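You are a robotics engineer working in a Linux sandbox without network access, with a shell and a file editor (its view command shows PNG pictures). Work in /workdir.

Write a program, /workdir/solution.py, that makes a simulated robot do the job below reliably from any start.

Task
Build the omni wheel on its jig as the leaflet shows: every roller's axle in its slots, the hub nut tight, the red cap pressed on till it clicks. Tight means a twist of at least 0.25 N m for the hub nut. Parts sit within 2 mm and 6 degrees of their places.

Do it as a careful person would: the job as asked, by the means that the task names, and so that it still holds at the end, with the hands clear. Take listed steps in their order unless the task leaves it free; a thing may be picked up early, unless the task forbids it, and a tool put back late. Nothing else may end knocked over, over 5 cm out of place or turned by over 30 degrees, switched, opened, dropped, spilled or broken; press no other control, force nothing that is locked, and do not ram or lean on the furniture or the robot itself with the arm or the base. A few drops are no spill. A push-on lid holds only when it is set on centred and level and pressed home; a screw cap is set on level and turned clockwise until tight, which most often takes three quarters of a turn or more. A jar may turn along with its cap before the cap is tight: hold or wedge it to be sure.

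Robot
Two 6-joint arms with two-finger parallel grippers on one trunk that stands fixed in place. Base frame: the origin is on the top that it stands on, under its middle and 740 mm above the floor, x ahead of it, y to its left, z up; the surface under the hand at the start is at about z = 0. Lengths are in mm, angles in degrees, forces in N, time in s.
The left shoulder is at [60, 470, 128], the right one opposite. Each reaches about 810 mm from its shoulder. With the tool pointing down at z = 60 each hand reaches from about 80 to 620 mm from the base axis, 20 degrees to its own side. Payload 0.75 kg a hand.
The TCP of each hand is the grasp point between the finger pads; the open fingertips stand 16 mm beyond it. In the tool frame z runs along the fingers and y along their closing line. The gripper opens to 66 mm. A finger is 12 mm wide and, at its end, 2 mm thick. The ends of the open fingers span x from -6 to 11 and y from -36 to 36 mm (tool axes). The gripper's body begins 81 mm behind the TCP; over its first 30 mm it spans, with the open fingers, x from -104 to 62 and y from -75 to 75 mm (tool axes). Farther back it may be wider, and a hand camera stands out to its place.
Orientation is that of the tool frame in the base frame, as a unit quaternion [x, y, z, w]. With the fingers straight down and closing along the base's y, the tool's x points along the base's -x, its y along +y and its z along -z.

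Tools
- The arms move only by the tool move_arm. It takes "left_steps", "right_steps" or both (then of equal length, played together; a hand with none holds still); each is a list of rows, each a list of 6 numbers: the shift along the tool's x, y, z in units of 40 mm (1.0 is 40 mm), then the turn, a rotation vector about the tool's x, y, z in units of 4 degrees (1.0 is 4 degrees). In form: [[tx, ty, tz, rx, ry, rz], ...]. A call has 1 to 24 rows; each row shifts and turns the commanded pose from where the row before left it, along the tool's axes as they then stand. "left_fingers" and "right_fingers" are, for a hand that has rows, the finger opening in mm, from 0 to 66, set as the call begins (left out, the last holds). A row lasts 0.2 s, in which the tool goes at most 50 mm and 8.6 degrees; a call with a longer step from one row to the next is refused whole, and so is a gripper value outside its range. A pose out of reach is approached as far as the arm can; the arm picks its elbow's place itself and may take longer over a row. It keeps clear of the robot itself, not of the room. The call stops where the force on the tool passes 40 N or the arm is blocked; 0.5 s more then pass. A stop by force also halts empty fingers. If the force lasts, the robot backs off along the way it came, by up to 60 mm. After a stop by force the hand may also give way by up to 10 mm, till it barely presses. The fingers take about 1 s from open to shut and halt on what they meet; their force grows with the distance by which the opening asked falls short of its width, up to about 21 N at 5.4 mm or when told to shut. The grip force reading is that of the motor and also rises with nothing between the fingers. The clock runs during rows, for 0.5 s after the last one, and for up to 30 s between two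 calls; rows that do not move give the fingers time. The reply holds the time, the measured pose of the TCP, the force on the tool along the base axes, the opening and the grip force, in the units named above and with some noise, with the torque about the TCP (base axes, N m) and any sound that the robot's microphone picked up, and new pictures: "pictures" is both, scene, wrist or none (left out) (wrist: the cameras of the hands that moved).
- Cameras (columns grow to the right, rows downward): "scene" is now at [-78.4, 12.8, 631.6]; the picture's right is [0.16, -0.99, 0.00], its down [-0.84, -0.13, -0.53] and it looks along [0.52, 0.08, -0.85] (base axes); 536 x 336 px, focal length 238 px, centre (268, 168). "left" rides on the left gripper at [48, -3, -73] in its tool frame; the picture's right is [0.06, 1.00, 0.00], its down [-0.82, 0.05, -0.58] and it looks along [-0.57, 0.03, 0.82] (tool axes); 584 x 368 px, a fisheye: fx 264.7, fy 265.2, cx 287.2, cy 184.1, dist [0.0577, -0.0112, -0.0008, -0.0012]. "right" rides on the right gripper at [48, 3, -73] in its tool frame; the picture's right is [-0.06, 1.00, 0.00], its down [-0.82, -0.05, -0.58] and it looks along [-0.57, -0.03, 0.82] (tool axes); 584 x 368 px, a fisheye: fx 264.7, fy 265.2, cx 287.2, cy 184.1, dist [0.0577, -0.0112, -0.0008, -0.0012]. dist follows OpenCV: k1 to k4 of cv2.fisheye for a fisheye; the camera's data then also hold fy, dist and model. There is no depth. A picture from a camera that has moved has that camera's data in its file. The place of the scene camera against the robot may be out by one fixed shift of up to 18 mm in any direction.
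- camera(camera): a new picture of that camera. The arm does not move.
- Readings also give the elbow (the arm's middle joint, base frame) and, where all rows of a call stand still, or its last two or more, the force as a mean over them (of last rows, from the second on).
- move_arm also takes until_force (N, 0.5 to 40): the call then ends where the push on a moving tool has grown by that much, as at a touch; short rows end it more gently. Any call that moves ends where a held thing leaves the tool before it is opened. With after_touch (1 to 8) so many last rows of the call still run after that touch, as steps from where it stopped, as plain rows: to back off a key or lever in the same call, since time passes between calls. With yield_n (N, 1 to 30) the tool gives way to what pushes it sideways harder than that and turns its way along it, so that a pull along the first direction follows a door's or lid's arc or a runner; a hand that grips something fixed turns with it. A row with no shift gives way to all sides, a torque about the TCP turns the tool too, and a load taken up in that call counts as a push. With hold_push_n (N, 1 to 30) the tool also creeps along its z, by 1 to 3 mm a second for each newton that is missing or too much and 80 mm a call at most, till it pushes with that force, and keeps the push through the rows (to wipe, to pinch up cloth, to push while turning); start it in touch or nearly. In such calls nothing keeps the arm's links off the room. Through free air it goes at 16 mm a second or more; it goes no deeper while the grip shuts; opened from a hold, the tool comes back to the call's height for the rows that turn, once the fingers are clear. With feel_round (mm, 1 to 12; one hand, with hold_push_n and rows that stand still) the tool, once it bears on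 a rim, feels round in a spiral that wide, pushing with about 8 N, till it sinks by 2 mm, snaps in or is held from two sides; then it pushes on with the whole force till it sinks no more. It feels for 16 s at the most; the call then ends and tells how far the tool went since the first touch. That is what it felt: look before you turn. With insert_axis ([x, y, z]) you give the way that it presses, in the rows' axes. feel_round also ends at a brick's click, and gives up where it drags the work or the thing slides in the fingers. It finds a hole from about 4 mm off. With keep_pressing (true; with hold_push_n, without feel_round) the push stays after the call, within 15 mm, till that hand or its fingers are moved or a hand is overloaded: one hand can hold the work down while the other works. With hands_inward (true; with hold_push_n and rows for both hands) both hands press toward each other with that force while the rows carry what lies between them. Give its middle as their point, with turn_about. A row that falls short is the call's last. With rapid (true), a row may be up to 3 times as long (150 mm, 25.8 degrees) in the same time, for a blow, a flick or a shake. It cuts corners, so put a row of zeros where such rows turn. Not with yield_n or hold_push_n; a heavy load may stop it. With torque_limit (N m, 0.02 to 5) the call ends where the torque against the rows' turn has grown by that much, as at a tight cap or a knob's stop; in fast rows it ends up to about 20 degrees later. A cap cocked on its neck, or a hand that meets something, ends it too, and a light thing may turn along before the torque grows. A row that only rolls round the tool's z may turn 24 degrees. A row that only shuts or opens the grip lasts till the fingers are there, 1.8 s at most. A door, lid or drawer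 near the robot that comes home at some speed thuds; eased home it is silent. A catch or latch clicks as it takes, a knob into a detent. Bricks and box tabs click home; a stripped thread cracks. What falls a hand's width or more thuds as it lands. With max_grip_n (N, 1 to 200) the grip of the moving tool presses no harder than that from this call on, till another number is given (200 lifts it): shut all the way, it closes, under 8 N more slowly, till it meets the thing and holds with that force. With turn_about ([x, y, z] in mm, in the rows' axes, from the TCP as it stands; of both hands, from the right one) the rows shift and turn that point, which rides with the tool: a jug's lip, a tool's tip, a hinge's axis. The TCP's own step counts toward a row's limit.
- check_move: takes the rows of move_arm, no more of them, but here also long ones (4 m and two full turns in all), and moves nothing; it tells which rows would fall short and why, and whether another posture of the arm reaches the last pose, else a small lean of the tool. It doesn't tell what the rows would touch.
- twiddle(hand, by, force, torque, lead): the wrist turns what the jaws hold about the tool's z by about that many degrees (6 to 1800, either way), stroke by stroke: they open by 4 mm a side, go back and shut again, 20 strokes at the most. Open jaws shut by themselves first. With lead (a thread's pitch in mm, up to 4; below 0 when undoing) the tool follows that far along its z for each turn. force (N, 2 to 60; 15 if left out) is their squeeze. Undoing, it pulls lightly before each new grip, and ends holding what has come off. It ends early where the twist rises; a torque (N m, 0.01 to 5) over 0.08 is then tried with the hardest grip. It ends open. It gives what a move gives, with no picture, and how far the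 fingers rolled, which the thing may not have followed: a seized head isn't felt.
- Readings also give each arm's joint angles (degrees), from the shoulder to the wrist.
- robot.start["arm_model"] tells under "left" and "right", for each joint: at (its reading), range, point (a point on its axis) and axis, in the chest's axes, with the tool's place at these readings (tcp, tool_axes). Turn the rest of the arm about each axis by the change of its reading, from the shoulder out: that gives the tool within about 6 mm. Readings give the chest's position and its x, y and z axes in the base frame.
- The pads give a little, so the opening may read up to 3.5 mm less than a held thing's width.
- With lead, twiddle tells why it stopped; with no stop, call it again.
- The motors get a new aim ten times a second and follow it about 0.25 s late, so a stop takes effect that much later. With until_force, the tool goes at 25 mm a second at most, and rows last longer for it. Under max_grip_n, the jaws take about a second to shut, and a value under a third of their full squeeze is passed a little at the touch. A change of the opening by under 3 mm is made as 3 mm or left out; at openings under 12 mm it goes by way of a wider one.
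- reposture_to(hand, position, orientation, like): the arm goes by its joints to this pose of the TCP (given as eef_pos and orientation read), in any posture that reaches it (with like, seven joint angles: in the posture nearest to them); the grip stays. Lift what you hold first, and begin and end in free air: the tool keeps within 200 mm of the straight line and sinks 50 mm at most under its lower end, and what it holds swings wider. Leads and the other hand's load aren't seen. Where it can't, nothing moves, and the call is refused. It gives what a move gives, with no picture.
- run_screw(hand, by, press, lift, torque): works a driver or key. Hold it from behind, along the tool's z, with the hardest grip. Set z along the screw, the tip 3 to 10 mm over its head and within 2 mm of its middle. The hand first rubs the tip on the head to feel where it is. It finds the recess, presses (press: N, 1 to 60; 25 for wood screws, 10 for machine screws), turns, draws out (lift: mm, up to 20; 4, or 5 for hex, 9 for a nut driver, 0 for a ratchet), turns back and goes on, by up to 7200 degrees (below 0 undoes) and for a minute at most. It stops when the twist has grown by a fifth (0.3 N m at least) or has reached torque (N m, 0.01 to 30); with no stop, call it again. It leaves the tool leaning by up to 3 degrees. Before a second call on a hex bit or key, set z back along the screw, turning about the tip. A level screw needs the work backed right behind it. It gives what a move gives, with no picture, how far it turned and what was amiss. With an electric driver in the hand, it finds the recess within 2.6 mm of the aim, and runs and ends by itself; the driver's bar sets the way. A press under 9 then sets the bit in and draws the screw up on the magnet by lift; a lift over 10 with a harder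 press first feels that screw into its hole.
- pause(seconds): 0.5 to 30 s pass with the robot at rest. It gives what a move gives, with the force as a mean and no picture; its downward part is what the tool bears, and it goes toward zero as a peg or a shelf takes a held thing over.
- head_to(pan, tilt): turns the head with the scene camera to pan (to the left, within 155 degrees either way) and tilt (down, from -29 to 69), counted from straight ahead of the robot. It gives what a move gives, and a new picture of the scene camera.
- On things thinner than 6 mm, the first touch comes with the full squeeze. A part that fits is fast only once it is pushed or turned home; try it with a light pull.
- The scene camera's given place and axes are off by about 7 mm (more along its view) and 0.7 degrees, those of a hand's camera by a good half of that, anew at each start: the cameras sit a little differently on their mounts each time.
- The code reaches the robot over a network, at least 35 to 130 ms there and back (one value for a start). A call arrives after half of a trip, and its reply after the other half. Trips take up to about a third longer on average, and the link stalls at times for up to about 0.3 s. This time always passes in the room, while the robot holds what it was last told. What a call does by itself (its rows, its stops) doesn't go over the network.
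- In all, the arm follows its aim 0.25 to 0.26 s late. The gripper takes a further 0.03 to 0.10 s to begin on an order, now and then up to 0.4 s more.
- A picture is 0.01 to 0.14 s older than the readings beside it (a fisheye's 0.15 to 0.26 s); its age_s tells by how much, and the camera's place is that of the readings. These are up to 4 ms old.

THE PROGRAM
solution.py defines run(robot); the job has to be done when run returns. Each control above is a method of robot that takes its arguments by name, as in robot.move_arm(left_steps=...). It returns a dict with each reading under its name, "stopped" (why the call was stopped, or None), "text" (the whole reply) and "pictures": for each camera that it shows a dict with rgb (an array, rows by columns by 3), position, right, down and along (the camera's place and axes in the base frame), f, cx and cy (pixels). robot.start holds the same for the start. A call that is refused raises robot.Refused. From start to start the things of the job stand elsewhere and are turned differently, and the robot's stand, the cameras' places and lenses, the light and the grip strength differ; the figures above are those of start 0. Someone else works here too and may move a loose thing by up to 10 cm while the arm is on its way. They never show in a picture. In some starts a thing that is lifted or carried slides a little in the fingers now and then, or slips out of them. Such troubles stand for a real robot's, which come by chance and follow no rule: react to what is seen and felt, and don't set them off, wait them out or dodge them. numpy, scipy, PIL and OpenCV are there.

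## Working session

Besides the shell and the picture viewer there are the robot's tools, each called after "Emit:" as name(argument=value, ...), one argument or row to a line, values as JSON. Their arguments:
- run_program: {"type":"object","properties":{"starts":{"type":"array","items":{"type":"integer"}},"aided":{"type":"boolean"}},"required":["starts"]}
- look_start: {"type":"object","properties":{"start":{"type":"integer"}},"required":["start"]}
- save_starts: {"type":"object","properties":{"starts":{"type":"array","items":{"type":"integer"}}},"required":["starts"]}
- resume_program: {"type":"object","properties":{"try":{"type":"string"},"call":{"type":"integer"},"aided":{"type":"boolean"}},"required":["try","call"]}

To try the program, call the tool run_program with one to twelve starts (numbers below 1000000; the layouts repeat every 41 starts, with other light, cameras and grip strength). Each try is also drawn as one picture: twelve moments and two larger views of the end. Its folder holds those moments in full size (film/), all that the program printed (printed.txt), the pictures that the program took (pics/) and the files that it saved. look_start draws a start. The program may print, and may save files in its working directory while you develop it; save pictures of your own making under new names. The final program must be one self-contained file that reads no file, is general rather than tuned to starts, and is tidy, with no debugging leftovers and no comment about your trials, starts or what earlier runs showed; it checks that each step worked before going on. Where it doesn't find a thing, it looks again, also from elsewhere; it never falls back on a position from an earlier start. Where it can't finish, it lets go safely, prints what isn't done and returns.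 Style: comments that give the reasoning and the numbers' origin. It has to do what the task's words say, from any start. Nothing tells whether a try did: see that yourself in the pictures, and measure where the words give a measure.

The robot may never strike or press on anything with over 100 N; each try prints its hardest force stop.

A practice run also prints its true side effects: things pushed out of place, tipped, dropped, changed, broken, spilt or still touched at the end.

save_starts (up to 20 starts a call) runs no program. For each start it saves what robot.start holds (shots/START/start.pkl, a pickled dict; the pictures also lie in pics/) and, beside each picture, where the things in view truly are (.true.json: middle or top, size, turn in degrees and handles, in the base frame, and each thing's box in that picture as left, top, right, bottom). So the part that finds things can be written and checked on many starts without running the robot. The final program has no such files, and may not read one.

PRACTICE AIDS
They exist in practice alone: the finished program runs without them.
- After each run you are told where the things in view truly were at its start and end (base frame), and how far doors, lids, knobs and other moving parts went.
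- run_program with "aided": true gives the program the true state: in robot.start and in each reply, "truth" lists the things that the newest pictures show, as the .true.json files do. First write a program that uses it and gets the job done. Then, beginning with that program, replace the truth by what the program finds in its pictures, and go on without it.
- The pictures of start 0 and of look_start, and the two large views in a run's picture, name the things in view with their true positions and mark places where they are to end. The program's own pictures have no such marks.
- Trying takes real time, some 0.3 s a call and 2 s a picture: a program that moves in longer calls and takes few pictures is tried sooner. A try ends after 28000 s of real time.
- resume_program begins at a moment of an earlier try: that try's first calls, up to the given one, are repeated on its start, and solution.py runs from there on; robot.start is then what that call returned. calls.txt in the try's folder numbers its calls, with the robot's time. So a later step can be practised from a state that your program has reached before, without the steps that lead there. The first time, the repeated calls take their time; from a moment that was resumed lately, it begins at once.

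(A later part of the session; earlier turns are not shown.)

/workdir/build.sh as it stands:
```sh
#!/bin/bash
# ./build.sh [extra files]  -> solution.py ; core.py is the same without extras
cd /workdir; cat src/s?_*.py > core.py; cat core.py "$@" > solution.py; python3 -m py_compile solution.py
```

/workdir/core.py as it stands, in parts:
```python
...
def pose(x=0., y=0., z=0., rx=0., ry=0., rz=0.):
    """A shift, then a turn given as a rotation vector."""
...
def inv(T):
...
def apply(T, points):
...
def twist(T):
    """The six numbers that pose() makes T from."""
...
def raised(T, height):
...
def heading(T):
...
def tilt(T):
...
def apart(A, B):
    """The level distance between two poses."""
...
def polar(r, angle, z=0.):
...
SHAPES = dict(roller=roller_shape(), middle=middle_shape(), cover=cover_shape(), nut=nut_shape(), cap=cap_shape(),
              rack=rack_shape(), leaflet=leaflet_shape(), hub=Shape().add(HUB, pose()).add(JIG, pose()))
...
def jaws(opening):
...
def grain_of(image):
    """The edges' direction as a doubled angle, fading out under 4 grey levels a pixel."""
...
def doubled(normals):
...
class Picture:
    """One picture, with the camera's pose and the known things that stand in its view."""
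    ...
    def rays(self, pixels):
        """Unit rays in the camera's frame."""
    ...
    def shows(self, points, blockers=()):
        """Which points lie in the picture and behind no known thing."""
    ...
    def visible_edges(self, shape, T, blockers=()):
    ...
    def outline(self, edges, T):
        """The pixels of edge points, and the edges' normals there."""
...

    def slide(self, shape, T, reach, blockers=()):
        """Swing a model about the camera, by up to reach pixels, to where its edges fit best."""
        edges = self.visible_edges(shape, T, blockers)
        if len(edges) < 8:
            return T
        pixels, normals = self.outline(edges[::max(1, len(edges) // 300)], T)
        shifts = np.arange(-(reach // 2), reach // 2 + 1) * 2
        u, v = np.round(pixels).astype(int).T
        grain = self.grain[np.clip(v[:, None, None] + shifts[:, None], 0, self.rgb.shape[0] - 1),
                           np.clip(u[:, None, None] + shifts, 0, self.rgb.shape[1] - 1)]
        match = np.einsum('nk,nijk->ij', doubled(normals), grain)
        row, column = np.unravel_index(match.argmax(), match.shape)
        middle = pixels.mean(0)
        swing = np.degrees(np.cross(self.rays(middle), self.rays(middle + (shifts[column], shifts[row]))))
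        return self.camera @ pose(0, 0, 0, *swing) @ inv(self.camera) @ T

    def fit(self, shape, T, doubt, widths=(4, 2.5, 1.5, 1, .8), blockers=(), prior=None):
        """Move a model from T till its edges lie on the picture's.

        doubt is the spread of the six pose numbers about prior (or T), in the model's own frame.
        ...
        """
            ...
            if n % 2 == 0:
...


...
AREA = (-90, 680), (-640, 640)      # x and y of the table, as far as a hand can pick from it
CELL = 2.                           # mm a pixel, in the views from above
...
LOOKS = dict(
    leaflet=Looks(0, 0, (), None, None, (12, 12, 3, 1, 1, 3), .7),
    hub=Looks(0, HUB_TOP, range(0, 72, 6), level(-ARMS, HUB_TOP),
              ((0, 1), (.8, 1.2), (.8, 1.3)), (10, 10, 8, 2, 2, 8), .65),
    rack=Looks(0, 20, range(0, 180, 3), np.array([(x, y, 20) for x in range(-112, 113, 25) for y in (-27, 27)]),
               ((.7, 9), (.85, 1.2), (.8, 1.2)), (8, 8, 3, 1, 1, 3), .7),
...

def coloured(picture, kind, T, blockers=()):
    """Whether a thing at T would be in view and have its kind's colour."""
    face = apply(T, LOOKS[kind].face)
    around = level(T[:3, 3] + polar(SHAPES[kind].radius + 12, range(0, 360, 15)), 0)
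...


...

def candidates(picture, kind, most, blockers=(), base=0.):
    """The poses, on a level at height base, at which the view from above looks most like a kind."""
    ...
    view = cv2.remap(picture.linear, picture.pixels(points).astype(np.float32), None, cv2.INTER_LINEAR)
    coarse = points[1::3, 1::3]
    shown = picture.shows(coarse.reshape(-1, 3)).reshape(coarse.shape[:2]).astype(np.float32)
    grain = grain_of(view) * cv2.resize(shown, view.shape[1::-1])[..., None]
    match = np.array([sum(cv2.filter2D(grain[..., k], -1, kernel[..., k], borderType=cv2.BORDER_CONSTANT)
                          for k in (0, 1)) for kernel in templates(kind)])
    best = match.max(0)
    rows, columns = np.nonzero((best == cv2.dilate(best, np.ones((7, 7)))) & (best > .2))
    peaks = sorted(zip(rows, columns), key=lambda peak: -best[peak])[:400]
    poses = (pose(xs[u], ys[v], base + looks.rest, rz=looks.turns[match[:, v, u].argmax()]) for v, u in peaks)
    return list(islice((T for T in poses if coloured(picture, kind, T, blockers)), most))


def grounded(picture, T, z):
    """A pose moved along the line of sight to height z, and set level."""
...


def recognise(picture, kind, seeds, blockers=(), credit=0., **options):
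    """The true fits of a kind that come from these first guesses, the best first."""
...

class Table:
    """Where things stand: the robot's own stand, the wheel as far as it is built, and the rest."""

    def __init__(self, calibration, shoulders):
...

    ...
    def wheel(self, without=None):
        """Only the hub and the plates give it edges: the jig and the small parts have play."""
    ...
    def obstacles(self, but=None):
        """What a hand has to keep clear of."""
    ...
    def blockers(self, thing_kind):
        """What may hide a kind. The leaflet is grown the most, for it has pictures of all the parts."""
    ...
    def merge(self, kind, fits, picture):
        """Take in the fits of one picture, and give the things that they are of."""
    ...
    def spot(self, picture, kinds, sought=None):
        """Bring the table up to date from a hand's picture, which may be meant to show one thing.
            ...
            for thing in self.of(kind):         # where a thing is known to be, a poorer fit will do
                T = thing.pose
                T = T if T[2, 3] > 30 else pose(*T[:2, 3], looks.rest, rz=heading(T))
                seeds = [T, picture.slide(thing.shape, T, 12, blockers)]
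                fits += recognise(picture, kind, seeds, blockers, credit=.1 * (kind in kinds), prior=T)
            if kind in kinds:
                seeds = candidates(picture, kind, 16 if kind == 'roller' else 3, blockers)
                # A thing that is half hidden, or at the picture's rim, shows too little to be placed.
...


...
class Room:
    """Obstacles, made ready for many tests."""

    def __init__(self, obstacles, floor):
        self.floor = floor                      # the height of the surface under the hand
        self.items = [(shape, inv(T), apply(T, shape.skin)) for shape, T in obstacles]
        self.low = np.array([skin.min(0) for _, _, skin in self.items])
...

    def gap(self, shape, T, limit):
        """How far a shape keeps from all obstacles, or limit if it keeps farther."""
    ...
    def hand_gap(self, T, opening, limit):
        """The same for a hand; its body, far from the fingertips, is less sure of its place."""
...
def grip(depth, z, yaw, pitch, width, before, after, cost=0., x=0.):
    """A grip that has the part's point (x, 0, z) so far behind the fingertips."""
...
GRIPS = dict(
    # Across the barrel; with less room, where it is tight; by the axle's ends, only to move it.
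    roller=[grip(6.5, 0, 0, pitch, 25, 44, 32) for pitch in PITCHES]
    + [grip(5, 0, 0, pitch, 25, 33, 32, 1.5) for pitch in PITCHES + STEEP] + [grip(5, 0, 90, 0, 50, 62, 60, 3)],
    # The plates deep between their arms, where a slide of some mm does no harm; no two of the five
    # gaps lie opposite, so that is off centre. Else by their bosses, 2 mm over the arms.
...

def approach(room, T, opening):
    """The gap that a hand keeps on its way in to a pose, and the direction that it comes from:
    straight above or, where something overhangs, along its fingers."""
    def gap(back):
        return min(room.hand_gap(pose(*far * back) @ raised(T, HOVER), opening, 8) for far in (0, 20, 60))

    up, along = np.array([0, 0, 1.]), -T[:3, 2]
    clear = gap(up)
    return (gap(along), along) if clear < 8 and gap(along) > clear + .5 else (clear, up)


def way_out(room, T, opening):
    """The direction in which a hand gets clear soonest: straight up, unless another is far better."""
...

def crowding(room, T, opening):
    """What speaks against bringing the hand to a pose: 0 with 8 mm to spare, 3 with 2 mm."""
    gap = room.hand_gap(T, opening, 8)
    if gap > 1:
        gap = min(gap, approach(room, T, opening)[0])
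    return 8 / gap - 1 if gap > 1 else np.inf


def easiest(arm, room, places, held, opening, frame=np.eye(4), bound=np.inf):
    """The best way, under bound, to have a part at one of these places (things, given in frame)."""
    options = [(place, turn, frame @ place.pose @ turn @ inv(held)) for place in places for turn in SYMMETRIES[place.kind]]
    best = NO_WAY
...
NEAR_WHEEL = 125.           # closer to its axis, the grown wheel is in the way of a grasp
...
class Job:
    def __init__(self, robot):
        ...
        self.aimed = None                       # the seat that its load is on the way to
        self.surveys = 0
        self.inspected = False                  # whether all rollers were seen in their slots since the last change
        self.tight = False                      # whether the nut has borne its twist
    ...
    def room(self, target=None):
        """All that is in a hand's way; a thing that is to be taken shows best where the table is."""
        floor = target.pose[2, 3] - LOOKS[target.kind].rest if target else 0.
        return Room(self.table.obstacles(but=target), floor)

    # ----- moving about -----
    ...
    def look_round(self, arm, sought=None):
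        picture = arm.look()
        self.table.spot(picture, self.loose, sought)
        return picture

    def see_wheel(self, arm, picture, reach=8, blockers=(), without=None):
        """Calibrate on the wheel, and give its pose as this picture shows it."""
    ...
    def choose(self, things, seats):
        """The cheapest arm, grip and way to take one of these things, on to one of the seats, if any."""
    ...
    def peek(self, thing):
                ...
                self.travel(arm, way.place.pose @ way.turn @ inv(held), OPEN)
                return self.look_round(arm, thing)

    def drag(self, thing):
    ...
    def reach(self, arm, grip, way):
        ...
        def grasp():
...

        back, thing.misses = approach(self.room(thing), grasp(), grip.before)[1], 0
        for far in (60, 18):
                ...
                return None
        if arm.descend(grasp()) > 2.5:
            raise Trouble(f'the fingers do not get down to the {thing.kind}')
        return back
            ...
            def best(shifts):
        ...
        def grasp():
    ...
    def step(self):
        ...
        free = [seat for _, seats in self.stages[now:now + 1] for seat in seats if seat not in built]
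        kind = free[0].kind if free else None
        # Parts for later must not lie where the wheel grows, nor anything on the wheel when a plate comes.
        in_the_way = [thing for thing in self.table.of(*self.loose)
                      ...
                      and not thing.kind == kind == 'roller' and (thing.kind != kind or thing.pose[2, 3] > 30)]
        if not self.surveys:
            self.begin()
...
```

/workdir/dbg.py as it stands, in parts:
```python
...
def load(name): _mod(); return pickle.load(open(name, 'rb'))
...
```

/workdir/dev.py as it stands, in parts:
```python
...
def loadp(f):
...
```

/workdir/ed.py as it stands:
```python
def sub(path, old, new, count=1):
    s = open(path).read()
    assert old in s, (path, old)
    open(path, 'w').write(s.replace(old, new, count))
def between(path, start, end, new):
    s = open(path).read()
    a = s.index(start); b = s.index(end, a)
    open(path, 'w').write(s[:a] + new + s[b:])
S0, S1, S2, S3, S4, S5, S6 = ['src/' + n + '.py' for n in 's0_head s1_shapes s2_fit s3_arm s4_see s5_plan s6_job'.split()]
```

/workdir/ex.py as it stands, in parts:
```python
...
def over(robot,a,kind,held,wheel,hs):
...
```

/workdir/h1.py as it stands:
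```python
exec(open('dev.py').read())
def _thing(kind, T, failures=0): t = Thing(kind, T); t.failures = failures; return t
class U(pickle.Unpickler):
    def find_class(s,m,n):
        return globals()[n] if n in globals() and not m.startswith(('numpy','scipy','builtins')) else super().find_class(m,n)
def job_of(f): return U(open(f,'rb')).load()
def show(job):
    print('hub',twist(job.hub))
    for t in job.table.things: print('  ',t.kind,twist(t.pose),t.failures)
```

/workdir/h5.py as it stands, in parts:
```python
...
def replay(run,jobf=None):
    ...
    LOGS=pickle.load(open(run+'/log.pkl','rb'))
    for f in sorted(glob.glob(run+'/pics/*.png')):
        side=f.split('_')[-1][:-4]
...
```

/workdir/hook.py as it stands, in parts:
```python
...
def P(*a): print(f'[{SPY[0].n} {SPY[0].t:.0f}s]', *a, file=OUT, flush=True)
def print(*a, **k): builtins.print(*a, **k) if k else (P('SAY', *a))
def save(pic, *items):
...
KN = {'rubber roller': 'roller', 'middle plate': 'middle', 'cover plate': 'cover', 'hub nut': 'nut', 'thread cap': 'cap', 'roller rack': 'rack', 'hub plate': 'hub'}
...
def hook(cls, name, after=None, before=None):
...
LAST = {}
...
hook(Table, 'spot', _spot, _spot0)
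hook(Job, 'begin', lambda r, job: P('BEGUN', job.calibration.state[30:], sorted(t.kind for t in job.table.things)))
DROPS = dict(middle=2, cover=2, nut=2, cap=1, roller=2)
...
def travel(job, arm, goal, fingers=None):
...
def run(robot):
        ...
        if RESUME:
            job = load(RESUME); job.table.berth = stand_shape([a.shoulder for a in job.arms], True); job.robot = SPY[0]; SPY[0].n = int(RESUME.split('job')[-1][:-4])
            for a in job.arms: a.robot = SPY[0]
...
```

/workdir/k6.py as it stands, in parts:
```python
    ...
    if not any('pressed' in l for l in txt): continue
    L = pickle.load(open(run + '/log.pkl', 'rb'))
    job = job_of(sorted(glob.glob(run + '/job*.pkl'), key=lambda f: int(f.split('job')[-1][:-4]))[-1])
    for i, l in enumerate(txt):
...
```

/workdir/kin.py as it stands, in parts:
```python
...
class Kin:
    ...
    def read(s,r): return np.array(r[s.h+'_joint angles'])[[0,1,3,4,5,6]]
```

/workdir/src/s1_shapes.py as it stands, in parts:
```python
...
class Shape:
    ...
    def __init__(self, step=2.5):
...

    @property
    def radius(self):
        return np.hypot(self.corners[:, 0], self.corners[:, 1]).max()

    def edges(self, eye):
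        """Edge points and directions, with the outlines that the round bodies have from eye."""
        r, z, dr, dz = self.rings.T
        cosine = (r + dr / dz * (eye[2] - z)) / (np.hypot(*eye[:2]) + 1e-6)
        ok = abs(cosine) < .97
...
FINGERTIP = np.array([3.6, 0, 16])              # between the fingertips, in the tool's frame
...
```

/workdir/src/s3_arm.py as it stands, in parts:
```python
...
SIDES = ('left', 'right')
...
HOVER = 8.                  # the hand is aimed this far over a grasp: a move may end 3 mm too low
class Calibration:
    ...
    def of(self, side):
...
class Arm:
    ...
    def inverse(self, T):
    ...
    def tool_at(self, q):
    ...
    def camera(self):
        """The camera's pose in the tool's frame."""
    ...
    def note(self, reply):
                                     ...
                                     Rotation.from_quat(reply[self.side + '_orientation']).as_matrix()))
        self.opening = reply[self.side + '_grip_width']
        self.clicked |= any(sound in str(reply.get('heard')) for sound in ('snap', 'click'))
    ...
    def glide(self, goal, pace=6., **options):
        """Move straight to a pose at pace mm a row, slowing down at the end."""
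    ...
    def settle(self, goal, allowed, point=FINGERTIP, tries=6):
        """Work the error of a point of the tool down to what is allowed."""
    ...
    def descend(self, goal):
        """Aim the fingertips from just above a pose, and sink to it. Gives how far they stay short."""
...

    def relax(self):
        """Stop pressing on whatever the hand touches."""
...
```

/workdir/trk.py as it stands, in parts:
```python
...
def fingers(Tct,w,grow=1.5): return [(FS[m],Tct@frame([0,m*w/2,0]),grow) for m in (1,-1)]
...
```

```bash
cd /workdir && cat > h6.py <<'EOF'
exec(open('h1.py').read())
def frames(run, lo=0, hi=10**9):
    """(call, picture, job, truth) for each hand picture of a run"""
    L = pickle.load(open(run + '/log.pkl', 'rb'))
    jobs = {int(f.split('job')[-1][:-4]): f for f in glob.glob(run + '/job*.pkl')}
    calls = [n for n, (name, k, r) in enumerate(L) if name == 'camera' and k['camera'] in SIDES]
    fs = [f for f in sorted(glob.glob(run + '/pics/*.png'), key=lambda f: int(f.split('/')[-1].split('_')[0])) if 'scene' not in f and not f.split('/')[-1].startswith('000')]
    assert len(fs) == len(calls), (len(fs), len(calls))
    cache_ = {}
    for n, f in zip(calls, fs):
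        if not lo <= n <= hi: continue
        j = max(k for k in jobs if k < n)
        if j not in cache_: cache_ = {j: job_of(jobs[j])}
        job = cache_[j]; side = L[n][1]['camera']; a = job.arms[SIDES.index(side)]
        for m in range(n, 0, -1):
            if side + '_grip_width' in L[m][2]: op = L[m][2][side + '_grip_width']; break
        p = Picture(loadp(f)); q = a.inverse(p.given @ inv(a.mount)); T = a.tool_at(q); p.camera = T @ a.camera
        p.blockers.append((jaws(op), T, 1.)); p.name = f
        yield n, p, job, L[n][2].get('truth', [])
EOF
cat > t2.py <<'EOF'
exec(open('h6.py').read())
import time
SL = [pose(0, 0, 0, *polar(t, b)) for t, n in ((0, 1), (18, 6), (36, 10), (54, 14)) for b in np.arange(n) * 360 / n]
HUE = dict(middle=(1, 0, -1), cover=(-1, 0, 1), cap=(1, -1, 0))
def blots(picture, kind, blockers):
    eye = picture.camera[:3, 3]; span = 1.6 * eye[2]
    xs, ys = (np.arange(max(low, at - span), min(high, at + span), 4) for (low, high), at in zip(AREA, eye))
    points = np.stack(np.broadcast_arrays(xs, ys[:, None], 30.), -1)
    flat = points.reshape(-1, 3)
    rgb = cv2.remap(picture.rgb, picture.pixels(points).astype(np.float32), None, cv2.INTER_LINEAR)
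    hue = np.log(rgb + 15.) @ HUE[kind]
    shown = picture.shows(flat, blockers).reshape(hue.shape)
    hue = np.clip(hue - np.median(hue[shown]) - .3, 0, .3) / .3 * shown
    hue = cv2.GaussianBlur(hue, (0, 0), SHAPES[kind].radius / 8)
    v, u = np.unravel_index(hue.argmax(), hue.shape)
    return points[v, u], hue.max()
def match_of(picture, shape, T, blockers):
    edges = picture.visible_edges(shape, T, blockers)
    if len(edges) < 50: return 0, T
    pixels, normals = picture.outline(edges[::max(1, len(edges) // 200)], T)
    shifts = np.arange(-12, 13) * 2
    u, v = np.round(pixels).astype(int).T
    grain = picture.grain[np.clip(v[:, None, None] + shifts[:, None], 0, picture.rgb.shape[0] - 1), np.clip(u[:, None, None] + shifts, 0, picture.rgb.shape[1] - 1)]
    match = np.einsum('nk,nijk->ij', doubled(normals), grain) / len(pixels)
    row, column = np.unravel_index(match.argmax(), match.shape)
    middle = pixels.mean(0)
    swing = np.degrees(np.cross(picture.rays(middle), picture.rays(middle + (shifts[column], shifts[row]))))
    return match.max(), picture.camera @ pose(0, 0, 0, *swing) @ inv(picture.camera) @ T
def tumbled(picture, kind, table, bases=(0, 20)):
    shape, eye = SHAPES[kind], picture.camera[:3, 3]
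    at, v = blots(picture, kind, [(t.shape, t.pose, 12) for t in table.of('leaflet')] + [(table.stand, pose(), 0)])
    if v < .1: return at, v, None
    bl = [(table.wheel(), table.calibration.hub, -1)]
    seeds = []
    for S in SL:
        for base in bases:
            z = base - apply(S, shape.skin)[:, 2].min()
            mid = apply(S, (0, 0, LOOKS[kind].plane))
            p = eye + (at - eye) * (z + mid[2] - eye[2]) / (at[2] - eye[2]) - mid
            seeds += [match_of(picture, shape, pose(*p) @ S @ pose(rz=turn), ()) for turn in LOOKS[kind].turns[::2]]
    seeds.sort(key=lambda s: -s[0])
    fits = [picture.fit(shape, T, (8, 8, 12, 10, 10, 8), (6, 4, 4, 2.5, 1.5, 1, .8), bl) for _, T in seeds[:12]]
    k = int(np.argmax([f.score for f in fits]))
    return at, v, fits[k], k, seeds[k][0]
if __name__ == '__main__':
  for run, kind, lo, hi in (('034_start39', 'cover', 542, 632), ('034_start37', 'middle', 244, 315), ('034_start35', 'middle', 263, 290), ('034_start30', 'middle', 236, 250)):
    for n, p, job, truth in frames('runs/' + run, lo, hi):
        tr = [(t['centre'], t['tilt']) for t in truth if KN.get(t['name']) == kind]
        t0 = time.time(); r = tumbled(p, kind, job.table)
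        f = r[2]
        print(run, n, tr, r[0], round(r[1], 2), *((round(f.score, 2), f.count, apply(f.pose, (0, 0, 18 if kind == 'middle' else 9)), round(tilt(f.pose)), r[3], round(r[4], 2), coloured(p, kind, f.pose)) if f else ()), round(time.time() - t0, 1), flush=True)
EOF
timeout 570 python3 t2.py
```

```text
034_start39 542 [([210.0, -76.0, 43.0], 37)] [226.  -75.7  30. ] 0.43 0.9 355 [215.96 -75.85  44.29] 37 8 0.29 True 2.2
034_start39 545 [([210.0, -76.0, 43.0], 37)] [266.   -97.86  30.  ] 0.09 0.0
034_start39 547 [([210.0, -76.0, 43.0], 37)] [206.   -81.45  30.  ] 0.37 0.55 309 [170.62 -60.57  71.41] 44 11 0.62 False 2.2
034_start39 549 [([210.0, -76.0, 43.0], 37)] [222.   -90.76  30.  ] 0.47 0.65 276 [233.61 -89.08  64.25] 39 7 0.54 False 2.1
034_start39 551 [([210.0, -76.0, 43.0], 37)] [234.   -94.94  30.  ] 0.27 0.72 183 [256.62 -66.29  79.96] 36 9 0.54 False 1.8
034_start39 553 [([210.0, -76.0, 43.0], 37)] [ -90.   -252.36   30.  ] 0.0 0.0
034_start39 556 [([210.0, -76.0, 43.0], 37)] [190. -40.  30.] 0.12 0.46 160 [174.83 -93.65  58.21] 62 10 0.34 False 1.8
034_start39 558 [([210.0, -76.0, 43.0], 37)] [222. -64.  30.] 0.43 0.87 410 [218.03 -76.29  41.52] 36 6 0.39 True 2.0
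034_start39 560 [([210.0, -76.0, 43.0], 37)] [230. -64.  30.] 0.4 0.9 369 [216.87 -76.71  43.57] 36 9 0.37 True 2.0
034_start39 562 [([210.0, -76.0, 43.0], 37)] [ -90. -640.   30.] 0.0 0.0
034_start39 565 [([210.0, -76.0, 43.0], 37)] [218.   -80.58  30.  ] 0.47 0.42 298 [215.52 -74.19  53.68] 51 6 0.37 True 2.1
034_start39 567 [([210.0, -76.0, 43.0], 37)] [254.   -47.24  30.  ] 0.05 0.0
034_start39 570 [([210.0, -76.0, 43.0], 37)] [210.   -77.57  30.  ] 0.44 0.44 229 [238.33 -76.8   87.29] 48 3 0.4 False 2.1
034_start39 573 [([210.0, -76.0, 43.0], 37)] [210.   -77.41  30.  ] 0.44 0.48 255 [231.28 -80.25  85.15] 51 6 0.42 False 1.9
034_start39 576 [([210.0, -76.0, 43.0], 37)] [266.   -97.94  30.  ] 0.09 0.0
034_start39 578 [([210.0, -76.0, 43.0], 37)] [ -90.   -403.43   30.  ] 0.0 0.0
034_start39 580 [([210.0, -76.0, 43.0], 37)] [178.   -59.22  30.  ] 0.1 0.0
034_start39 582 [([210.0, -76.0, 43.0], 37)] [218.   -86.15  30.  ] 0.48 0.59 233 [217.1  -90.74  78.4 ] 46 10 0.5 False 1.9
034_start39 584 [([210.0, -76.0, 43.0], 37)] [222.   -93.31  30.  ] 0.36 0.71 259 [238.08 -98.28  76.15] 45 11 0.49 False 2.0
034_start39 587 [([210.0, -76.0, 43.0], 37)] [222. -72.  30.] 0.44 0.87 456 [217.14 -77.3   44.74] 36 10 0.32 True 2.0
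034_start39 589 [([210.0, -76.0, 43.0], 37)] [222. -68.  30.] 0.43 0.89 448 [217.48 -75.57  43.55] 36 5 0.42 True 2.0
034_start39 591 [([210.0, -76.0, 43.0], 37)] [222. -68.  30.] 0.44 0.89 449 [217.13 -76.36  43.97] 36 9 0.36 True 2.0
034_start39 593 [([210.0, -76.0, 43.0], 37)] [ -90. -640.   30.] 0.0 0.0
034_start39 596 [([210.0, -76.0, 43.0], 37)] [214.   -78.02  30.  ] 0.47 0.56 242 [211.73 -78.01  70.5 ] 55 8 0.36 False 2.0
034_start39 598 [([210.0, -76.0, 43.0], 37)] [254.   -53.35  30.  ] 0.04 0.0
034_start39 601 [([210.0, -76.0, 43.0], 37)] [210.   -78.32  30.  ] 0.44 0.44 317 [219.45 -87.38  70.  ] 51 11 0.38 False 2.0
034_start39 604 [([210.0, -76.0, 43.0], 37)] [214.   -79.84  30.  ] 0.44 0.4 306 [213.87 -93.82  68.98] 42 8 0.43 False 2.2
034_start39 607 [([210.0, -76.0, 43.0], 37)] [ 266.   -101.16   30.  ] 0.08 0.0
034_start39 609 [([210.0, -76.0, 43.0], 37)] [190.   -45.22  30.  ] 0.04 0.0
034_start39 611 [([210.0, -76.0, 43.0], 37)] [ -90.   -155.18   30.  ] 0.0 0.0
034_start39 613 [([210.0, -76.0, 43.0], 37)] [ -90.   -151.16   30.  ] 0.0 0.0
034_start39 615 [([210.0, -76.0, 43.0], 37)] [ -90.   -147.98   30.  ] 0.0 0.0
034_start39 618 [([210.0, -76.0, 43.0], 37)] [222. -64.  30.] 0.5 0.84 487 [216.02 -77.63  41.66] 36 3 0.4 True 2.2
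034_start39 620 [([210.0, -76.0, 43.0], 37)] [234. -72.  30.] 0.42 0.87 256 [215.81 -78.39  43.97] 38 3 0.47 True 2.0
034_start39 622 [([210.0, -76.0, 43.0], 37)] [ -90. -640.   30.] 0.0 0.0
034_start39 624 [([210.0, -76.0, 43.0], 37)] [ -90. -640.   30.] 0.0 0.0
034_start39 627 [([210.0, -76.0, 43.0], 37)] [214.   -77.86  30.  ] 0.47 0.49 285 [214.77 -64.64  65.41] 54 10 0.36 True 2.0
034_start39 629 [([210.0, -76.0, 43.0], 37)] [254.   -51.09  30.  ] 0.05 0.0
034_start39 632 [([210.0, -76.0, 43.0], 37)] [210.   -78.23  30.  ] 0.44 0.44 324 [230.88 -79.13  89.62] 50 6 0.41 False 1.9
034_start37 244 [([312.0, 121.0, 35.0], 11)] [306.   119.46  30.  ] 0.56 0.83 654 [315.05 123.65  35.52] 11 6 0.28 True 2.7
034_start37 246 [([312.0, 121.0, 35.0], 11)] [290.   133.07  30.  ] 0.52 0.81 454 [315.84 124.66  36.19] 11 8 0.18 True 2.4
034_start37 248 [([312.0, 121.0, 35.0], 11)] [319.63 129.84  30.  ] 0.6 0.87 743 [315.51 123.27  36.32] 11 8 0.24 True 2.8
034_start37 250 [([312.0, 121.0, 35.0], 11)] [320.97 135.65  30.  ] 0.6 0.84 675 [315.34 124.36  36.69] 11 0 0.27 True 2.7
034_start37 251 [([312.0, 121.0, 35.0], 11)] [321.15 131.64  30.  ] 0.6 0.85 664 [315.7  123.74  36.52] 11 2 0.24 True 2.7
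034_start37 253 [([312.0, 121.0, 35.0], 11)] [314.  121.5  30. ] 0.73 0.79 930 [314.92 122.3   34.78] 11 5 0.35 True 3.1
034_start37 255 [([312.0, 121.0, 35.0], 11)] [314.   121.05  30.  ] 0.74 0.8 932 [314.98 122.83  34.27] 11 11 0.28 True 3.2
034_start37 257 [([312.0, 121.0, 35.0], 11)] [314.   123.49  30.  ] 0.7 0.8 886 [314.39 122.68  34.94] 11 1 0.42 True 3.2
034_start37 259 [([312.0, 121.0, 35.0], 11)] [338.   112.01  30.  ] 0.47 0.81 445 [313.65 122.49  34.23] 10 4 0.29 True 2.4
034_start37 262 [([312.0, 121.0, 35.0], 11)] [354. 112.  30.] 0.33 0.58 283 [346.44 103.08  90.96] 44 8 0.36 False 2.5
034_start37 264 [([312.0, 121.0, 35.0], 11)] [362. 108.  30.] 0.19 0.68 255 [325.82  76.95 111.91] 45 7 0.35 False 2.4
034_start37 266 [([312.0, 121.0, 35.0], 11)] [274. 120.  30.] 0.32 0.75 206 [281.09  72.91 114.01] 45 5 0.22 False 2.4
034_start37 268 [([312.0, 121.0, 35.0], 11)] [314. 132.  30.] 0.77 0.87 811 [314.55 124.42  34.87] 11 2 0.3 True 3.0
034_start37 271 [([312.0, 121.0, 35.0], 11)] [318.45 126.01  30.  ] 0.63 0.85 775 [315.41 122.51  36.11] 11 8 0.24 True 3.0
034_start37 273 [([312.0, 121.0, 35.0], 11)] [322.54 124.24  30.  ] 0.59 0.85 694 [315.42 123.15  36.28] 11 2 0.22 True 2.9
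034_start37 274 [([312.0, 121.0, 35.0], 11)] [322.54 124.24  30.  ] 0.59 0.85 694 [315.49 123.11  36.29] 11 2 0.22 True 2.9
034_start37 276 [([312.0, 121.0, 35.0], 11)] [290.   105.89  30.  ] 0.55 0.55 285 [297.77 123.95  86.35] 48 1 0.34 False 2.4
034_start37 278 [([312.0, 121.0, 35.0], 11)] [310.   118.23  30.  ] 0.8 0.8 777 [314.09 119.88  36.64] 11 2 0.3 True 3.1
034_start37 280 [([312.0, 121.0, 35.0], 11)] [322.   117.79  30.  ] 0.74 0.53 284 [283.98 125.3   82.02] 51 2 0.42 False 2.4
034_start37 282 [([312.0, 121.0, 35.0], 11)] [330.   424.48  30.  ] 0.04 0.0
034_start37 285 [([312.0, 121.0, 35.0], 11)] [311.14 118.39  30.  ] 0.63 0.82 746 [313.99 122.72  35.95] 11 3 0.27 True 2.8
034_start37 287 [([312.0, 121.0, 35.0], 11)] [309.76 121.55  30.  ] 0.61 0.83 704 [314.83 122.6   36.42] 11 7 0.22 True 2.7
034_start37 288 [([312.0, 121.0, 35.0], 11)] [309.55 121.35  30.  ] 0.61 0.83 707 [314.99 122.85  36.33] 11 1 0.26 True 2.7
034_start37 290 [([312.0, 121.0, 35.0], 11)] [326.   153.29  30.  ] 0.43 0.78 353 [315.5  120.46  35.46] 11 8 0.15 False 2.6
034_start37 292 [([312.0, 121.0, 35.0], 11)] [338.   160.14  30.  ] 0.25 0.42 202 [301.54 169.48  46.92] 62 8 0.16 True 2.6
034_start37 294 [([312.0, 121.0, 35.0], 11)] [306.   116.85  30.  ] 0.71 0.78 695 [314.67 121.51  35.92] 11 1 0.33 True 2.9
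034_start37 296 [([312.0, 121.0, 35.0], 11)] [342.   113.93  30.  ] 0.5 0.85 440 [314.45 119.97  35.22] 10 3 0.24 True 2.5
034_start37 299 [([312.0, 121.0, 35.0], 11)] [ 230. -640.   30.] 0.06 0.0
034_start37 301 [([312.0, 121.0, 35.0], 11)] [302. 140.  30.] 0.68 0.62 378 [270.27  83.06  88.08] 29 3 0.38 True 2.8
034_start37 303 [([312.0, 121.0, 35.0], 11)] [318. 144.  30.] 0.76 0.62 506 [324.78  69.    96.19] 33 5 0.33 True 3.0
034_start37 305 [([312.0, 121.0, 35.0], 11)] [358. 108.  30.] 0.27 0.65 302 [363.98  61.72  90.94] 39 8 0.43 False 2.7
034_start37 308 [([312.0, 121.0, 35.0], 11)] [354.    89.65  30.  ] 0.13 0.39 196 [343.84 111.5   49.58] 64 0 0.16 True 2.5
034_start37 310 [([312.0, 121.0, 35.0], 11)] [282.   124.38  30.  ] 0.39 0.49 408 [307.45 118.69  43.9 ] 40 4 0.17 True 2.8
034_start37 313 [([312.0, 121.0, 35.0], 11)] [284.1 110.8  30. ] 0.38 0.46 390 [307.76 121.57  37.63] 20 3 0.15 True 2.5
034_start35 263 [([284.0, 245.0, 32.0], 13)] [286.   244.07  30.  ] 0.72 0.85 842 [289.18 244.69  32.86] 13 0 0.31 True 3.5
034_start35 266 [([284.0, 245.0, 32.0], 13)] [258.35 256.83  30.  ] 0.64 0.85 359 [289.89 244.16  32.5 ] 13 1 0.26 False 2.8
034_start35 268 [([284.0, 245.0, 32.0], 13)] [ 442. -640.   30.] 0.22 0.64 395 [ 391.28 -571.56   79.95] 36 6 0.33 False 3.0
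034_start35 270 [([284.0, 245.0, 32.0], 13)] [ 458. -640.   30.] 0.06 0.1
034_start35 272 [([284.0, 245.0, 32.0], 13)] [258. 240.  30.] 0.49 0.61 407 [252.66 163.36  20.43] 44 9 0.24 False 2.9
034_start35 274 [([284.0, 245.0, 32.0], 13)] [286. 240.  30.] 0.8 0.69 524 [282.47 165.64  15.97] 45 3 0.45 False 3.3
034_start35 277 [([284.0, 245.0, 32.0], 13)] [266.   217.12  30.  ] 0.31 0.8 425 [288.71 245.34  31.96] 13 0 0.26 True 2.6
034_start35 279 [([284.0, 245.0, 32.0], 13)] [282.  241.6  30. ] 0.73 0.85 803 [288.5  244.63  31.71] 13 10 0.25 True 3.4
034_start35 281 [([284.0, 245.0, 32.0], 13)] [290.   240.84  30.  ] 0.71 0.86 807 [288.57 244.92  30.57] 13 6 0.29 True 3.4
034_start35 283 [([284.0, 245.0, 32.0], 13)] [510.   153.83  30.  ] 0.0 0.0
034_start35 285 [([284.0, 245.0, 32.0], 13)] [289.01 241.31  30.  ] 0.66 0.88 784 [289.12 244.85  33.05] 13 0 0.31 True 3.2
034_start35 287 [([284.0, 245.0, 32.0], 13)] [287.84 239.11  30.  ] 0.64 0.86 710 [289.31 244.89  33.06] 13 0 0.28 True 3.0
034_start35 288 [([284.0, 245.0, 32.0], 13)] [287.84 239.11  30.  ] 0.64 0.87 709 [289.27 244.89  32.99] 13 0 0.29 True 2.8
034_start35 290 [([284.0, 245.0, 32.0], 13)] [258.   213.12  30.  ] 0.31 0.42 394 [242.07 218.02  91.94] 52 9 0.21 False 2.5
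034_start30 236 [([238.0, 364.0, 30.0], 12)] [238.   367.66  30.  ] 0.67 0.89 800 [237.12 365.87  31.51] 13 4 0.34 True 3.0
034_start30 238 [([238.0, 364.0, 30.0], 12)] [234.   362.09  30.  ] 0.8 0.88 668 [235.78 366.16  31.61] 13 0 0.37 True 3.2
034_start30 240 [([238.0, 364.0, 30.0], 12)] [232.2 367.6  30. ] 0.64 0.9 773 [238.34 366.18  31.48] 13 1 0.34 True 3.3
034_start30 242 [([238.0, 364.0, 30.0], 12)] [235.03 372.06  30.  ] 0.6 0.89 693 [238.4  366.17  31.16] 13 3 0.24 True 3.3
034_start30 243 [([238.0, 364.0, 30.0], 12)] [235.03 372.05  30.  ] 0.6 0.89 693 [238.44 366.09  31.17] 13 3 0.22 True 3.1
034_start30 246 [([238.0, 364.0, 30.0], 12)] [234.   363.44  30.  ] 0.78 0.88 829 [238.14 367.39  29.76] 12 1 0.36 True 3.4
034_start30 248 [([238.0, 364.0, 30.0], 12)] [234.   363.86  30.  ] 0.78 0.89 811 [236.42 367.54  30.76] 12 0 0.47 True 3.4
034_start30 250 [([238.0, 364.0, 30.0], 12)] [278.   356.22  30.  ] 0.26 0.61 230 [245.47 343.14  59.66] 56 2 0.33 False 2.5
```

```bash
cd /workdir && cat > e.py <<'EOF'
from ed import *
between(S2, "    def slide(self", "    def fit(self", '''    def match(self, shape, T, reach, blockers=()):
        """Swing a model about the camera, by up to reach pixels, to where its edges fit best.
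        Gives how well they do there, and the pose."""
        edges = self.visible_edges(shape, T, blockers)
        if len(edges) < 8:
            return 0., T
        pixels, normals = self.outline(edges[::max(1, len(edges) // 300)], T)
        shifts = np.arange(-(reach // 2), reach // 2 + 1) * 2
        u, v = np.round(pixels).astype(int).T
        grain = self.grain[np.clip(v[:, None, None] + shifts[:, None], 0, self.rgb.shape[0] - 1),
                           np.clip(u[:, None, None] + shifts, 0, self.rgb.shape[1] - 1)]
        match = np.einsum('nk,nijk->ij', doubled(normals), grain)
        row, column = np.unravel_index(match.argmax(), match.shape)
        middle = pixels.mean(0)
        swing = np.degrees(np.cross(self.rays(middle), self.rays(middle + (shifts[column], shifts[row]))))
        # Chance matches of a few edges must not count for more than true ones of many.
        return match.max() / (len(pixels) + 50), self.camera @ pose(0, 0, 0, *swing) @ inv(self.camera) @ T

    def slide(self, shape, T, reach, blockers=()):
        return self.match(shape, T, reach, blockers)[1]

''')
between(S4, "def candidates(", "    coarse = ", '''def from_above(picture, image, z):
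    """A grid of points on a level, and what an image of this picture shows at them."""
    eye = picture.camera[:3, 3]
    span = 1.4 * (eye[2] - z) + 20              # beyond 55 degrees from straight down it is too skewed
    xs, ys = (np.arange(max(low, at - span), min(high, at + span), CELL) for (low, high), at in zip(AREA, eye))
    points = np.stack(np.broadcast_arrays(xs, ys[:, None], z), -1)
    view = cv2.remap(image, picture.pixels(points).astype(np.float32), None, cv2.INTER_LINEAR)
''')
between(S4, "    coarse = ", "    match = np.array", '''    coarse = points[1::3, 1::3]
    shown = picture.shows(coarse.reshape(-1, 3), blockers).reshape(coarse.shape[:2]).astype(np.float32)
    return points, view, cv2.resize(shown, view.shape[1::-1])


def candidates(picture, kind, most, blockers=(), base=0.):
    """The poses, on a level at height base, at which the view from above looks most like a kind."""
    looks = LOOKS[kind]
    points, view, shown = from_above(picture, picture.linear, base + looks.plane)
    grain = grain_of(view) * shown[..., None]
''')
sub(S4, "def from_above(picture, image, z):\n    \"\"\"A grid of points on a level, and what an image of this picture shows at them.\"\"\"", "def from_above(picture, image, z, blockers=()):\n    \"\"\"A grid of points on a level, what an image of this picture has at them, and which are in view.\"\"\"")
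sub(S4, "pose(xs[u], ys[v], base + looks.rest, rz=", "pose(*points[v, u, :2], base + looks.rest, rz=")
sub(S4, '''def grounded(''', '''def blot(picture, kind, blockers):
    """The point, 30 mm over the table, in line with which a kind's hue stands out; or None."""
    points, view, shown = from_above(picture, picture.rgb, 30., blockers)
    hue = np.log(view + 15.) @ HUES[kind]
    hue = np.clip((hue - np.median(hue)) / .3 - 1, 0, 1) * shown        # the table's hue varies by under .3
    hue = cv2.GaussianBlur(hue, (0, 0), SHAPES[kind].radius / 2 / CELL)
    return points.reshape(-1, 3)[hue.argmax()] if hue.max() > .25 else None


def tumbled(picture, kind, point, bases, blockers):
    """The fit, if any, of a part that lies at any slant in line with a point, on one of these heights."""
    shape, looks, eye, seeds = SHAPES[kind], LOOKS[kind], picture.camera[:3, 3], []
    for slant in SLANTS:
        middle, lowest = apply(slant, (0, 0, looks.plane)), apply(slant, shape.skin)[:, 2].min()
        for base in bases:
            origin = eye + (point - eye) * (base - lowest + middle[2] - eye[2]) / (point[2] - eye[2]) - middle
            seeds += [picture.match(shape, pose(*origin) @ slant @ pose(rz=turn), 24) for turn in looks.turns[::2]]
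    doubt = 8, 8, 12, 10, 10, looks.doubt[5]
    fits = [picture.fit(shape, T, doubt, (6, 4, 4, 2.5, 1.5, 1, .8), blockers)
            for _, T in sorted(seeds, key=lambda seed: -seed[0])[:20]]
    # Among so many tries, false fits score higher than they do elsewhere.
    return sorted((fit for fit in fits if fit.score > looks.least + .1 and fit.count > 50
                   and coloured(picture, kind, fit.pose, blockers)), key=lambda fit: -fit.score)[:1]


def grounded(''')
sub(S4, '''

def coloured(''', '''
# For a part that has fallen: the weights of log red, green and blue that bring out its colour, and
# slants at which it may lie, 18 degrees apart.
HUES = dict(middle=(1, 0, -1), cover=(-1, 0, 1), cap=(1, -2, 1))
SLANTS = [pose(0, 0, 0, *polar(slant, 360 * k / count))
          for slant, count in ((0, 1), (18, 6), (36, 12), (54, 16), (72, 18), (90, 20)) for k in range(count)]


def coloured(''')
between(S4, "                T = thing.pose\n", "            if kind in kinds:\n", '''                level = pose(*thing.pose[:2, 3], looks.rest, rz=heading(thing.pose))
                for T in [level] + [thing.pose] * thing.propped:
                    seeds = [T, picture.slide(thing.shape, T, 12, blockers)]
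                    fits += recognise(picture, kind, seeds, blockers, credit=.1 * (kind in kinds), prior=T)
''')
sub(S4, "                level = pose(*thing.pose[:2, 3]", "                flat = pose(*thing.pose[:2, 3]")
sub(S4, "[level] + [thing.pose]", "[flat] + [thing.pose]")
sub(S4, '''

class Table:''', '''
    @property
    def propped(self):
        """Whether it lies on something else than the table alone, by more than a fit is out."""
        return bool(self.pose[2, 3] > LOOKS[self.kind].rest + 7 or tilt(self.pose) > 7)


class Table:''')
s = open(S4).read().rstrip('\n') + '''

    def spot_fallen(self, picture, kind):
        """Look for a missing part that may lie askew, against or on other things."""
        hub = self.calibration.hub
        point = blot(picture, kind, [(thing.shape, thing.pose, 12) for thing in self.of('leaflet')])
        if point is not None:
            bases = range(0, 100 if apart(pose(*point), hub) < 100 else 40, 20)     # the racks are 20 mm high
            self.merge(kind, tumbled(picture, kind, point, bases, [(self.wheel(), hub, -1)]), picture)


'''
open(S4, 'w').write(s)

# planning
sub(S5, '''    def __init__(self, obstacles, floor):
        self.floor = floor                      # the height of the surface under the hand
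''', '''    def __init__(self, obstacles, floor, askew=False):
        self.floor = floor                      # the height of the surface under the hand
        self.askew = askew                      # whether the thing to be taken lies at a slant
''')
between(S5, "def approach(", "def way_out(", '''def approach(room, T, opening):
    """The gap that a hand keeps on its way in to a pose, and the direction that it comes from:
    straight above or, where something overhangs or the thing lies askew, along its fingers."""
    def gap(back):
        return min(room.hand_gap(pose(*far * back) @ room.over(T), opening, 8) for far in (0, 20, 60))

    up, along = np.array([0, 0, 1.]), -T[:3, 2]
    clear = -1 if room.askew else gap(up)
    return (gap(along), along) if clear < 8 and gap(along) > clear + .5 else (clear, up)


''')
sub(S5, '''    def gap(self, shape, T, limit):''', '''    def over(self, T):
        """The pose from which the hand is aimed at a grasp."""
        return T @ pose(z=-HOVER) if self.askew else raised(T, HOVER)

    def gap(self, shape, T, limit):''')
sub(S6, '''        floor = target.pose[2, 3] - LOOKS[target.kind].rest if target else 0.
        return Room(self.table.obstacles(but=target), floor)
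''', '''        if target is None:
            return Room(self.table.obstacles(), 0.)
        floor = min(apply(target.pose, target.shape.skin)[:, 2].min(), 4)
        return Room(self.table.obstacles(but=target), floor, tilt(target.pose) > 15)
''')
sub(S6, '''        self.table.spot(picture, self.loose, sought)
''', '''        self.table.spot(picture, self.loose, sought)
        if self.wanted in HUES and not self.table.of(self.wanted):
            self.table.spot_fallen(picture, self.wanted)
''')
sub(S6, '''    @property
    def near_arm(self):''', '''    @property
    def wanted(self):
        """The kind that comes next."""
        return next((seat.kind for _, seats in self.stages for seat in seats if seat not in self.table.built), None)

    @property
    def near_arm(self):''')
between(S6, "        back, thing.misses = approach", "            self.look_round(arm, thing)\n            if thing.misses", '''        room, thing.misses = self.room(thing), 0
        back = approach(room, grasp(), grip.before)[1]
        for far in (60, 18):
            planned = grasp()
            if far == 60:
                self.travel(arm, pose(*far * back) @ room.over(planned), grip.before)
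            else:
                arm.glide(pose(*far * back) @ room.over(planned), 12)
''')
sub(S6, "        if arm.descend(grasp()) > 2.5:\n", "        if (arm.advance if room.askew else arm.descend)(grasp()) > 2.5:\n")
sub(S3, '''    def relax(self):''', '''    def advance(self, goal):
        """The same along the fingers, which takes several joints and so is less exact."""
        self.glide(goal @ pose(z=-HOVER), 5)
        self.settle(goal @ pose(z=-HOVER), (1, 1, 1, 1, 1, 1.5))
        self.glide(goal, 2)
        self.settle(goal, (1.5, 1.5, 1.5, 2, 2, 2), tries=2)
        return FINGERTIP[2] - apply(inv(goal) @ self.tool, FINGERTIP)[2]

    def relax(self):''')
between(S6, "        kind = free[0].kind if free else None\n", "        if not self.surveys:", '''        kind = self.wanted
        # Nothing but the next rollers may lie where the wheel grows.
        in_the_way = [thing for thing in self.table.of(*self.loose) if apart(thing.pose, self.hub) < NEAR_WHEEL
                      and thing.failures < 4 and not thing.kind == kind == 'roller']
''')
sub('hook.py', "hook(Job, 'begin'", "hook(Table, 'spot_fallen', lambda r, tab, pic, kind: P('   fallen', kind, [(twist(t.pose), round(tilt(t.pose)), save(pic, (t.shape, t.pose))) for t in tab.of(kind)], round(time.process_time() - LAST['t'], 1)), _clear)\nhook(Job, 'begin'")
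EOF
cp -r src src_bak_034; python3 e.py && ./build.sh dbg.py hook.py && sed -n '/^def nut_shape/,/^def rack_shape/p' src/s1_shapes.py && cat > t3.py <<'EOF'
exec(open('h6.py').read())
import time
for run, kind, lo, hi in (('034_start39', 'cover', 542, 570), ('034_start37', 'middle', 244, 268), ('034_start29', 'middle', 277, 284)):
    for n, p, job, truth in frames('runs/' + run, lo, hi):
        tr = [(t['centre'], t['tilt']) for t in truth if KN.get(t['name']) == kind]
        job.table.things = [t for t in job.table.things if t.kind != kind]
        t0 = time.time(); job.table.spot_fallen(p, kind); t1 = time.time()
        f = job.table.of(kind)
        c = f and job.choose(f, [])
        print(run, n, tr, [(twist(t.pose), round(tilt(t.pose))) for t in f], round(t1 - t0, 1), c and (c[0].side, round(c[2].cost, 1), [g is c[1] for g in GRIPS[kind]].index(True)), flush=True)
EOF
timeout 570 python3 t3.py
```

```text
def nut_shape():
    shape = Shape(1.5)
    shape.lathe([(19, 0), (19, 12)])
    for r, z in ((19, 0), (19, 12), (5, 12)):
        shape.arc(r, z)
    return shape


def cap_shape():
    shape = Shape(1.)
    profile = [(9, 0), (9, 11), (6, 14)]
    shape.lathe(profile)
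    for r, z in profile:
        shape.arc(r, z)
    return shape


def rack_shape():
034_start39 542 [([210.0, -76.0, 43.0], 37)] [(array([220.17, -72.53,  37.13,  18.53, -31.59,  14.58]), 37)] 6.0 ('right', np.float64(0.7), 2)
034_start39 545 [([210.0, -76.0, 43.0], 37)] [] 0.0 []
034_start39 547 [([210.0, -76.0, 43.0], 37)] [] 6.4 []
034_start39 549 [([210.0, -76.0, 43.0], 37)] [] 7.0 []
034_start39 551 [([210.0, -76.0, 43.0], 37)] [(array([222.09, -64.62,  47.71,  38.09, -27.73,  -1.37]), 47)] 4.4 ('right', np.float64(1.1), 2)
034_start39 553 [([210.0, -76.0, 43.0], 37)] [] 0.0 []
034_start39 556 [([210.0, -76.0, 43.0], 37)] [] 0.0 []
034_start39 558 [([210.0, -76.0, 43.0], 37)] [(array([221.94, -73.24,  34.71,  18.91, -30.35,  14.83]), 36)] 6.5 ('right', np.float64(0.8), 2)
034_start39 560 [([210.0, -76.0, 43.0], 37)] [(array([221.05, -73.61,  36.61,  18.44, -31.37,  14.61]), 36)] 11.7 ('right', np.float64(0.8), 2)
034_start39 562 [([210.0, -76.0, 43.0], 37)] [] 0.0 []
034_start39 565 [([210.0, -76.0, 43.0], 37)] [(array([220.22, -72.4 ,  36.48,  18.54, -31.56,  14.32]), 37)] 6.1 ('right', np.float64(0.8), 2)
034_start39 567 [([210.0, -76.0, 43.0], 37)] [] 0.0 []
034_start39 570 [([210.0, -76.0, 43.0], 37)] [(array([219.58, -72.02,  36.79,  18.53, -31.59,  14.18]), 37)] 6.0 ('right', np.float64(0.8), 2)
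034_start37 244 [([312.0, 121.0, 35.0], 11)] [(array([315.27, 127.06,  17.8 ,  10.69,  -2.16,  15.59]), 11)] 7.7 ('left', np.float64(0.1), 1)
034_start37 246 [([312.0, 121.0, 35.0], 11)] [(array([315.82, 127.91,  18.45,  10.42,  -1.43,  15.43]), 10)] 7.1 ('left', np.float64(0.2), 1)
034_start37 248 [([312.0, 121.0, 35.0], 11)] [(array([315.6 , 126.58,  18.63,  10.51,  -1.77,  15.71]), 11)] 8.7 ('left', np.float64(0.2), 1)
034_start37 250 [([312.0, 121.0, 35.0], 11)] [(array([315.36, 127.76,  19.  ,  10.8 ,  -1.55,  15.77]), 11)] 7.7 ('left', np.float64(0.2), 1)
034_start37 251 [([312.0, 121.0, 35.0], 11)] [(array([315.74, 127.09,  18.83,  10.62,  -1.59,  15.77]), 11)] 7.4 ('left', np.float64(0.2), 1)
034_start37 253 [([312.0, 121.0, 35.0], 11)] [(array([314.96, 125.7 ,  17.06,  10.83,  -1.5 ,  15.5 ]), 11)] 9.1 ('left', np.float64(0.2), 1)
034_start37 255 [([312.0, 121.0, 35.0], 11)] [(array([315.01, 126.26,  16.54,  10.89,  -1.49,  15.49]), 11)] 9.6 ('left', np.float64(0.2), 1)
034_start37 257 [([312.0, 121.0, 35.0], 11)] [(array([314.42, 126.08,  17.53,  10.73,  -1.83,  15.55]), 11)] 9.6 ('left', np.float64(0.2), 1)
034_start37 259 [([312.0, 121.0, 35.0], 11)] [(array([313.82, 125.56,  16.49,   9.77,  -1.88,  15.26]), 10)] 8.2 ('left', np.float64(0.2), 1)
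034_start37 262 [([312.0, 121.0, 35.0], 11)] [] 8.1 []
034_start37 264 [([312.0, 121.0, 35.0], 11)] [] 0.0 []
034_start37 266 [([312.0, 121.0, 35.0], 11)] [] 7.8 []
034_start37 268 [([312.0, 121.0, 35.0], 11)] [(array([314.53, 127.74,  17.2 ,  10.6 ,  -1.42,  15.73]), 11)] 8.7 ('left', np.float64(0.2), 1)
034_start29 277 [([252.0, 272.0, 38.0], 0)] [(array([251.69, 268.37,  20.76,  -0.25,  -0.4 ,  43.96]), 0)] 8.1 ('left', np.float64(0.0), 0)
034_start29 279 [([252.0, 272.0, 38.0], 0)] [(array([250.86, 269.1 ,  20.22,   0.04,  -0.05,  43.84]), 0)] 8.8 ('left', np.float64(0.0), 0)
034_start29 281 [([252.0, 272.0, 38.0], 0)] [(array([251.46, 267.82,  20.73,  -0.08,  -0.16,  43.94]), 0)] 7.4 ('left', np.float64(0.0), 0)
034_start29 283 [([252.0, 272.0, 38.0], 0)] [(array([251.59, 268.48,  20.7 ,   0.02,  -0.04,  43.96]), 0)] 7.0 ('left', np.float64(0.0), 0)
034_start29 284 [([252.0, 272.0, 38.0], 0)] [(array([251.58, 268.5 ,  20.74,   0.02,   0.01,  43.97]), 0)] 6.9 ('left', np.float64(0.0), 0)
```

```bash
cd /workdir && cat > e.py <<'EOF'
from ed import *
sub(S4, "fit.score > looks.least + .1 and fit.count > 50", "fit.score > looks.least + .1 and fit.count > 4 * shape.radius")
sub(S5, '''    def __init__(self, obstacles, floor, askew=False):
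''', '''    def __init__(self, obstacles, floor=0., askew=False, tried=()):
''')
sub(S5, '''        self.items = [''', '''        self.tried = tried                      # tool poses at which a grasp was tried before
        self.items = [''')
between(S5, "def crowding(", "def easiest(", '''def crowding(room, T, opening):
    """What speaks against bringing the hand to a pose: 0 with 8 mm to spare, 3 with 2 mm. Where a
    grasp has been tried before, something unseen may be in the way."""
    gap = room.hand_gap(T, opening, 8)
    if gap > 1:
        gap = min(gap, approach(room, T, opening)[0])
    repeats = sum(abs(twist(inv(T) @ before)).max() < 8 for before in room.tried)
    return 8 / gap - 1 + 1.5 * repeats if gap > 1 else np.inf


''')
sub(S6, "return Room(self.table.obstacles(), 0.)", "return Room(self.table.obstacles())")
sub(S6, "floor, tilt(target.pose) > 15)", "floor, tilt(target.pose) > 15, self.tried)")
sub(S6, "        self.surveys = 0\n", "        self.tried = []                         # the tool poses of all grasps\n        self.surveys = 0\n")
sub(S6, "        if (arm.advance if room.askew", "        self.tried.append(grasp())\n        if (arm.advance if room.askew")
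sub('hook.py', "job.robot = SPY[0];", "job.robot = SPY[0]; job.__dict__.setdefault('tried', []);")
EOF
python3 e.py;  sed -i "s/^DROPS = .*/DROPS = dict(middle=2, cover=2, nut=2, cap=1)/" hook.py; ./build.sh dbg.py hook.py
```

```text
(no output)
```

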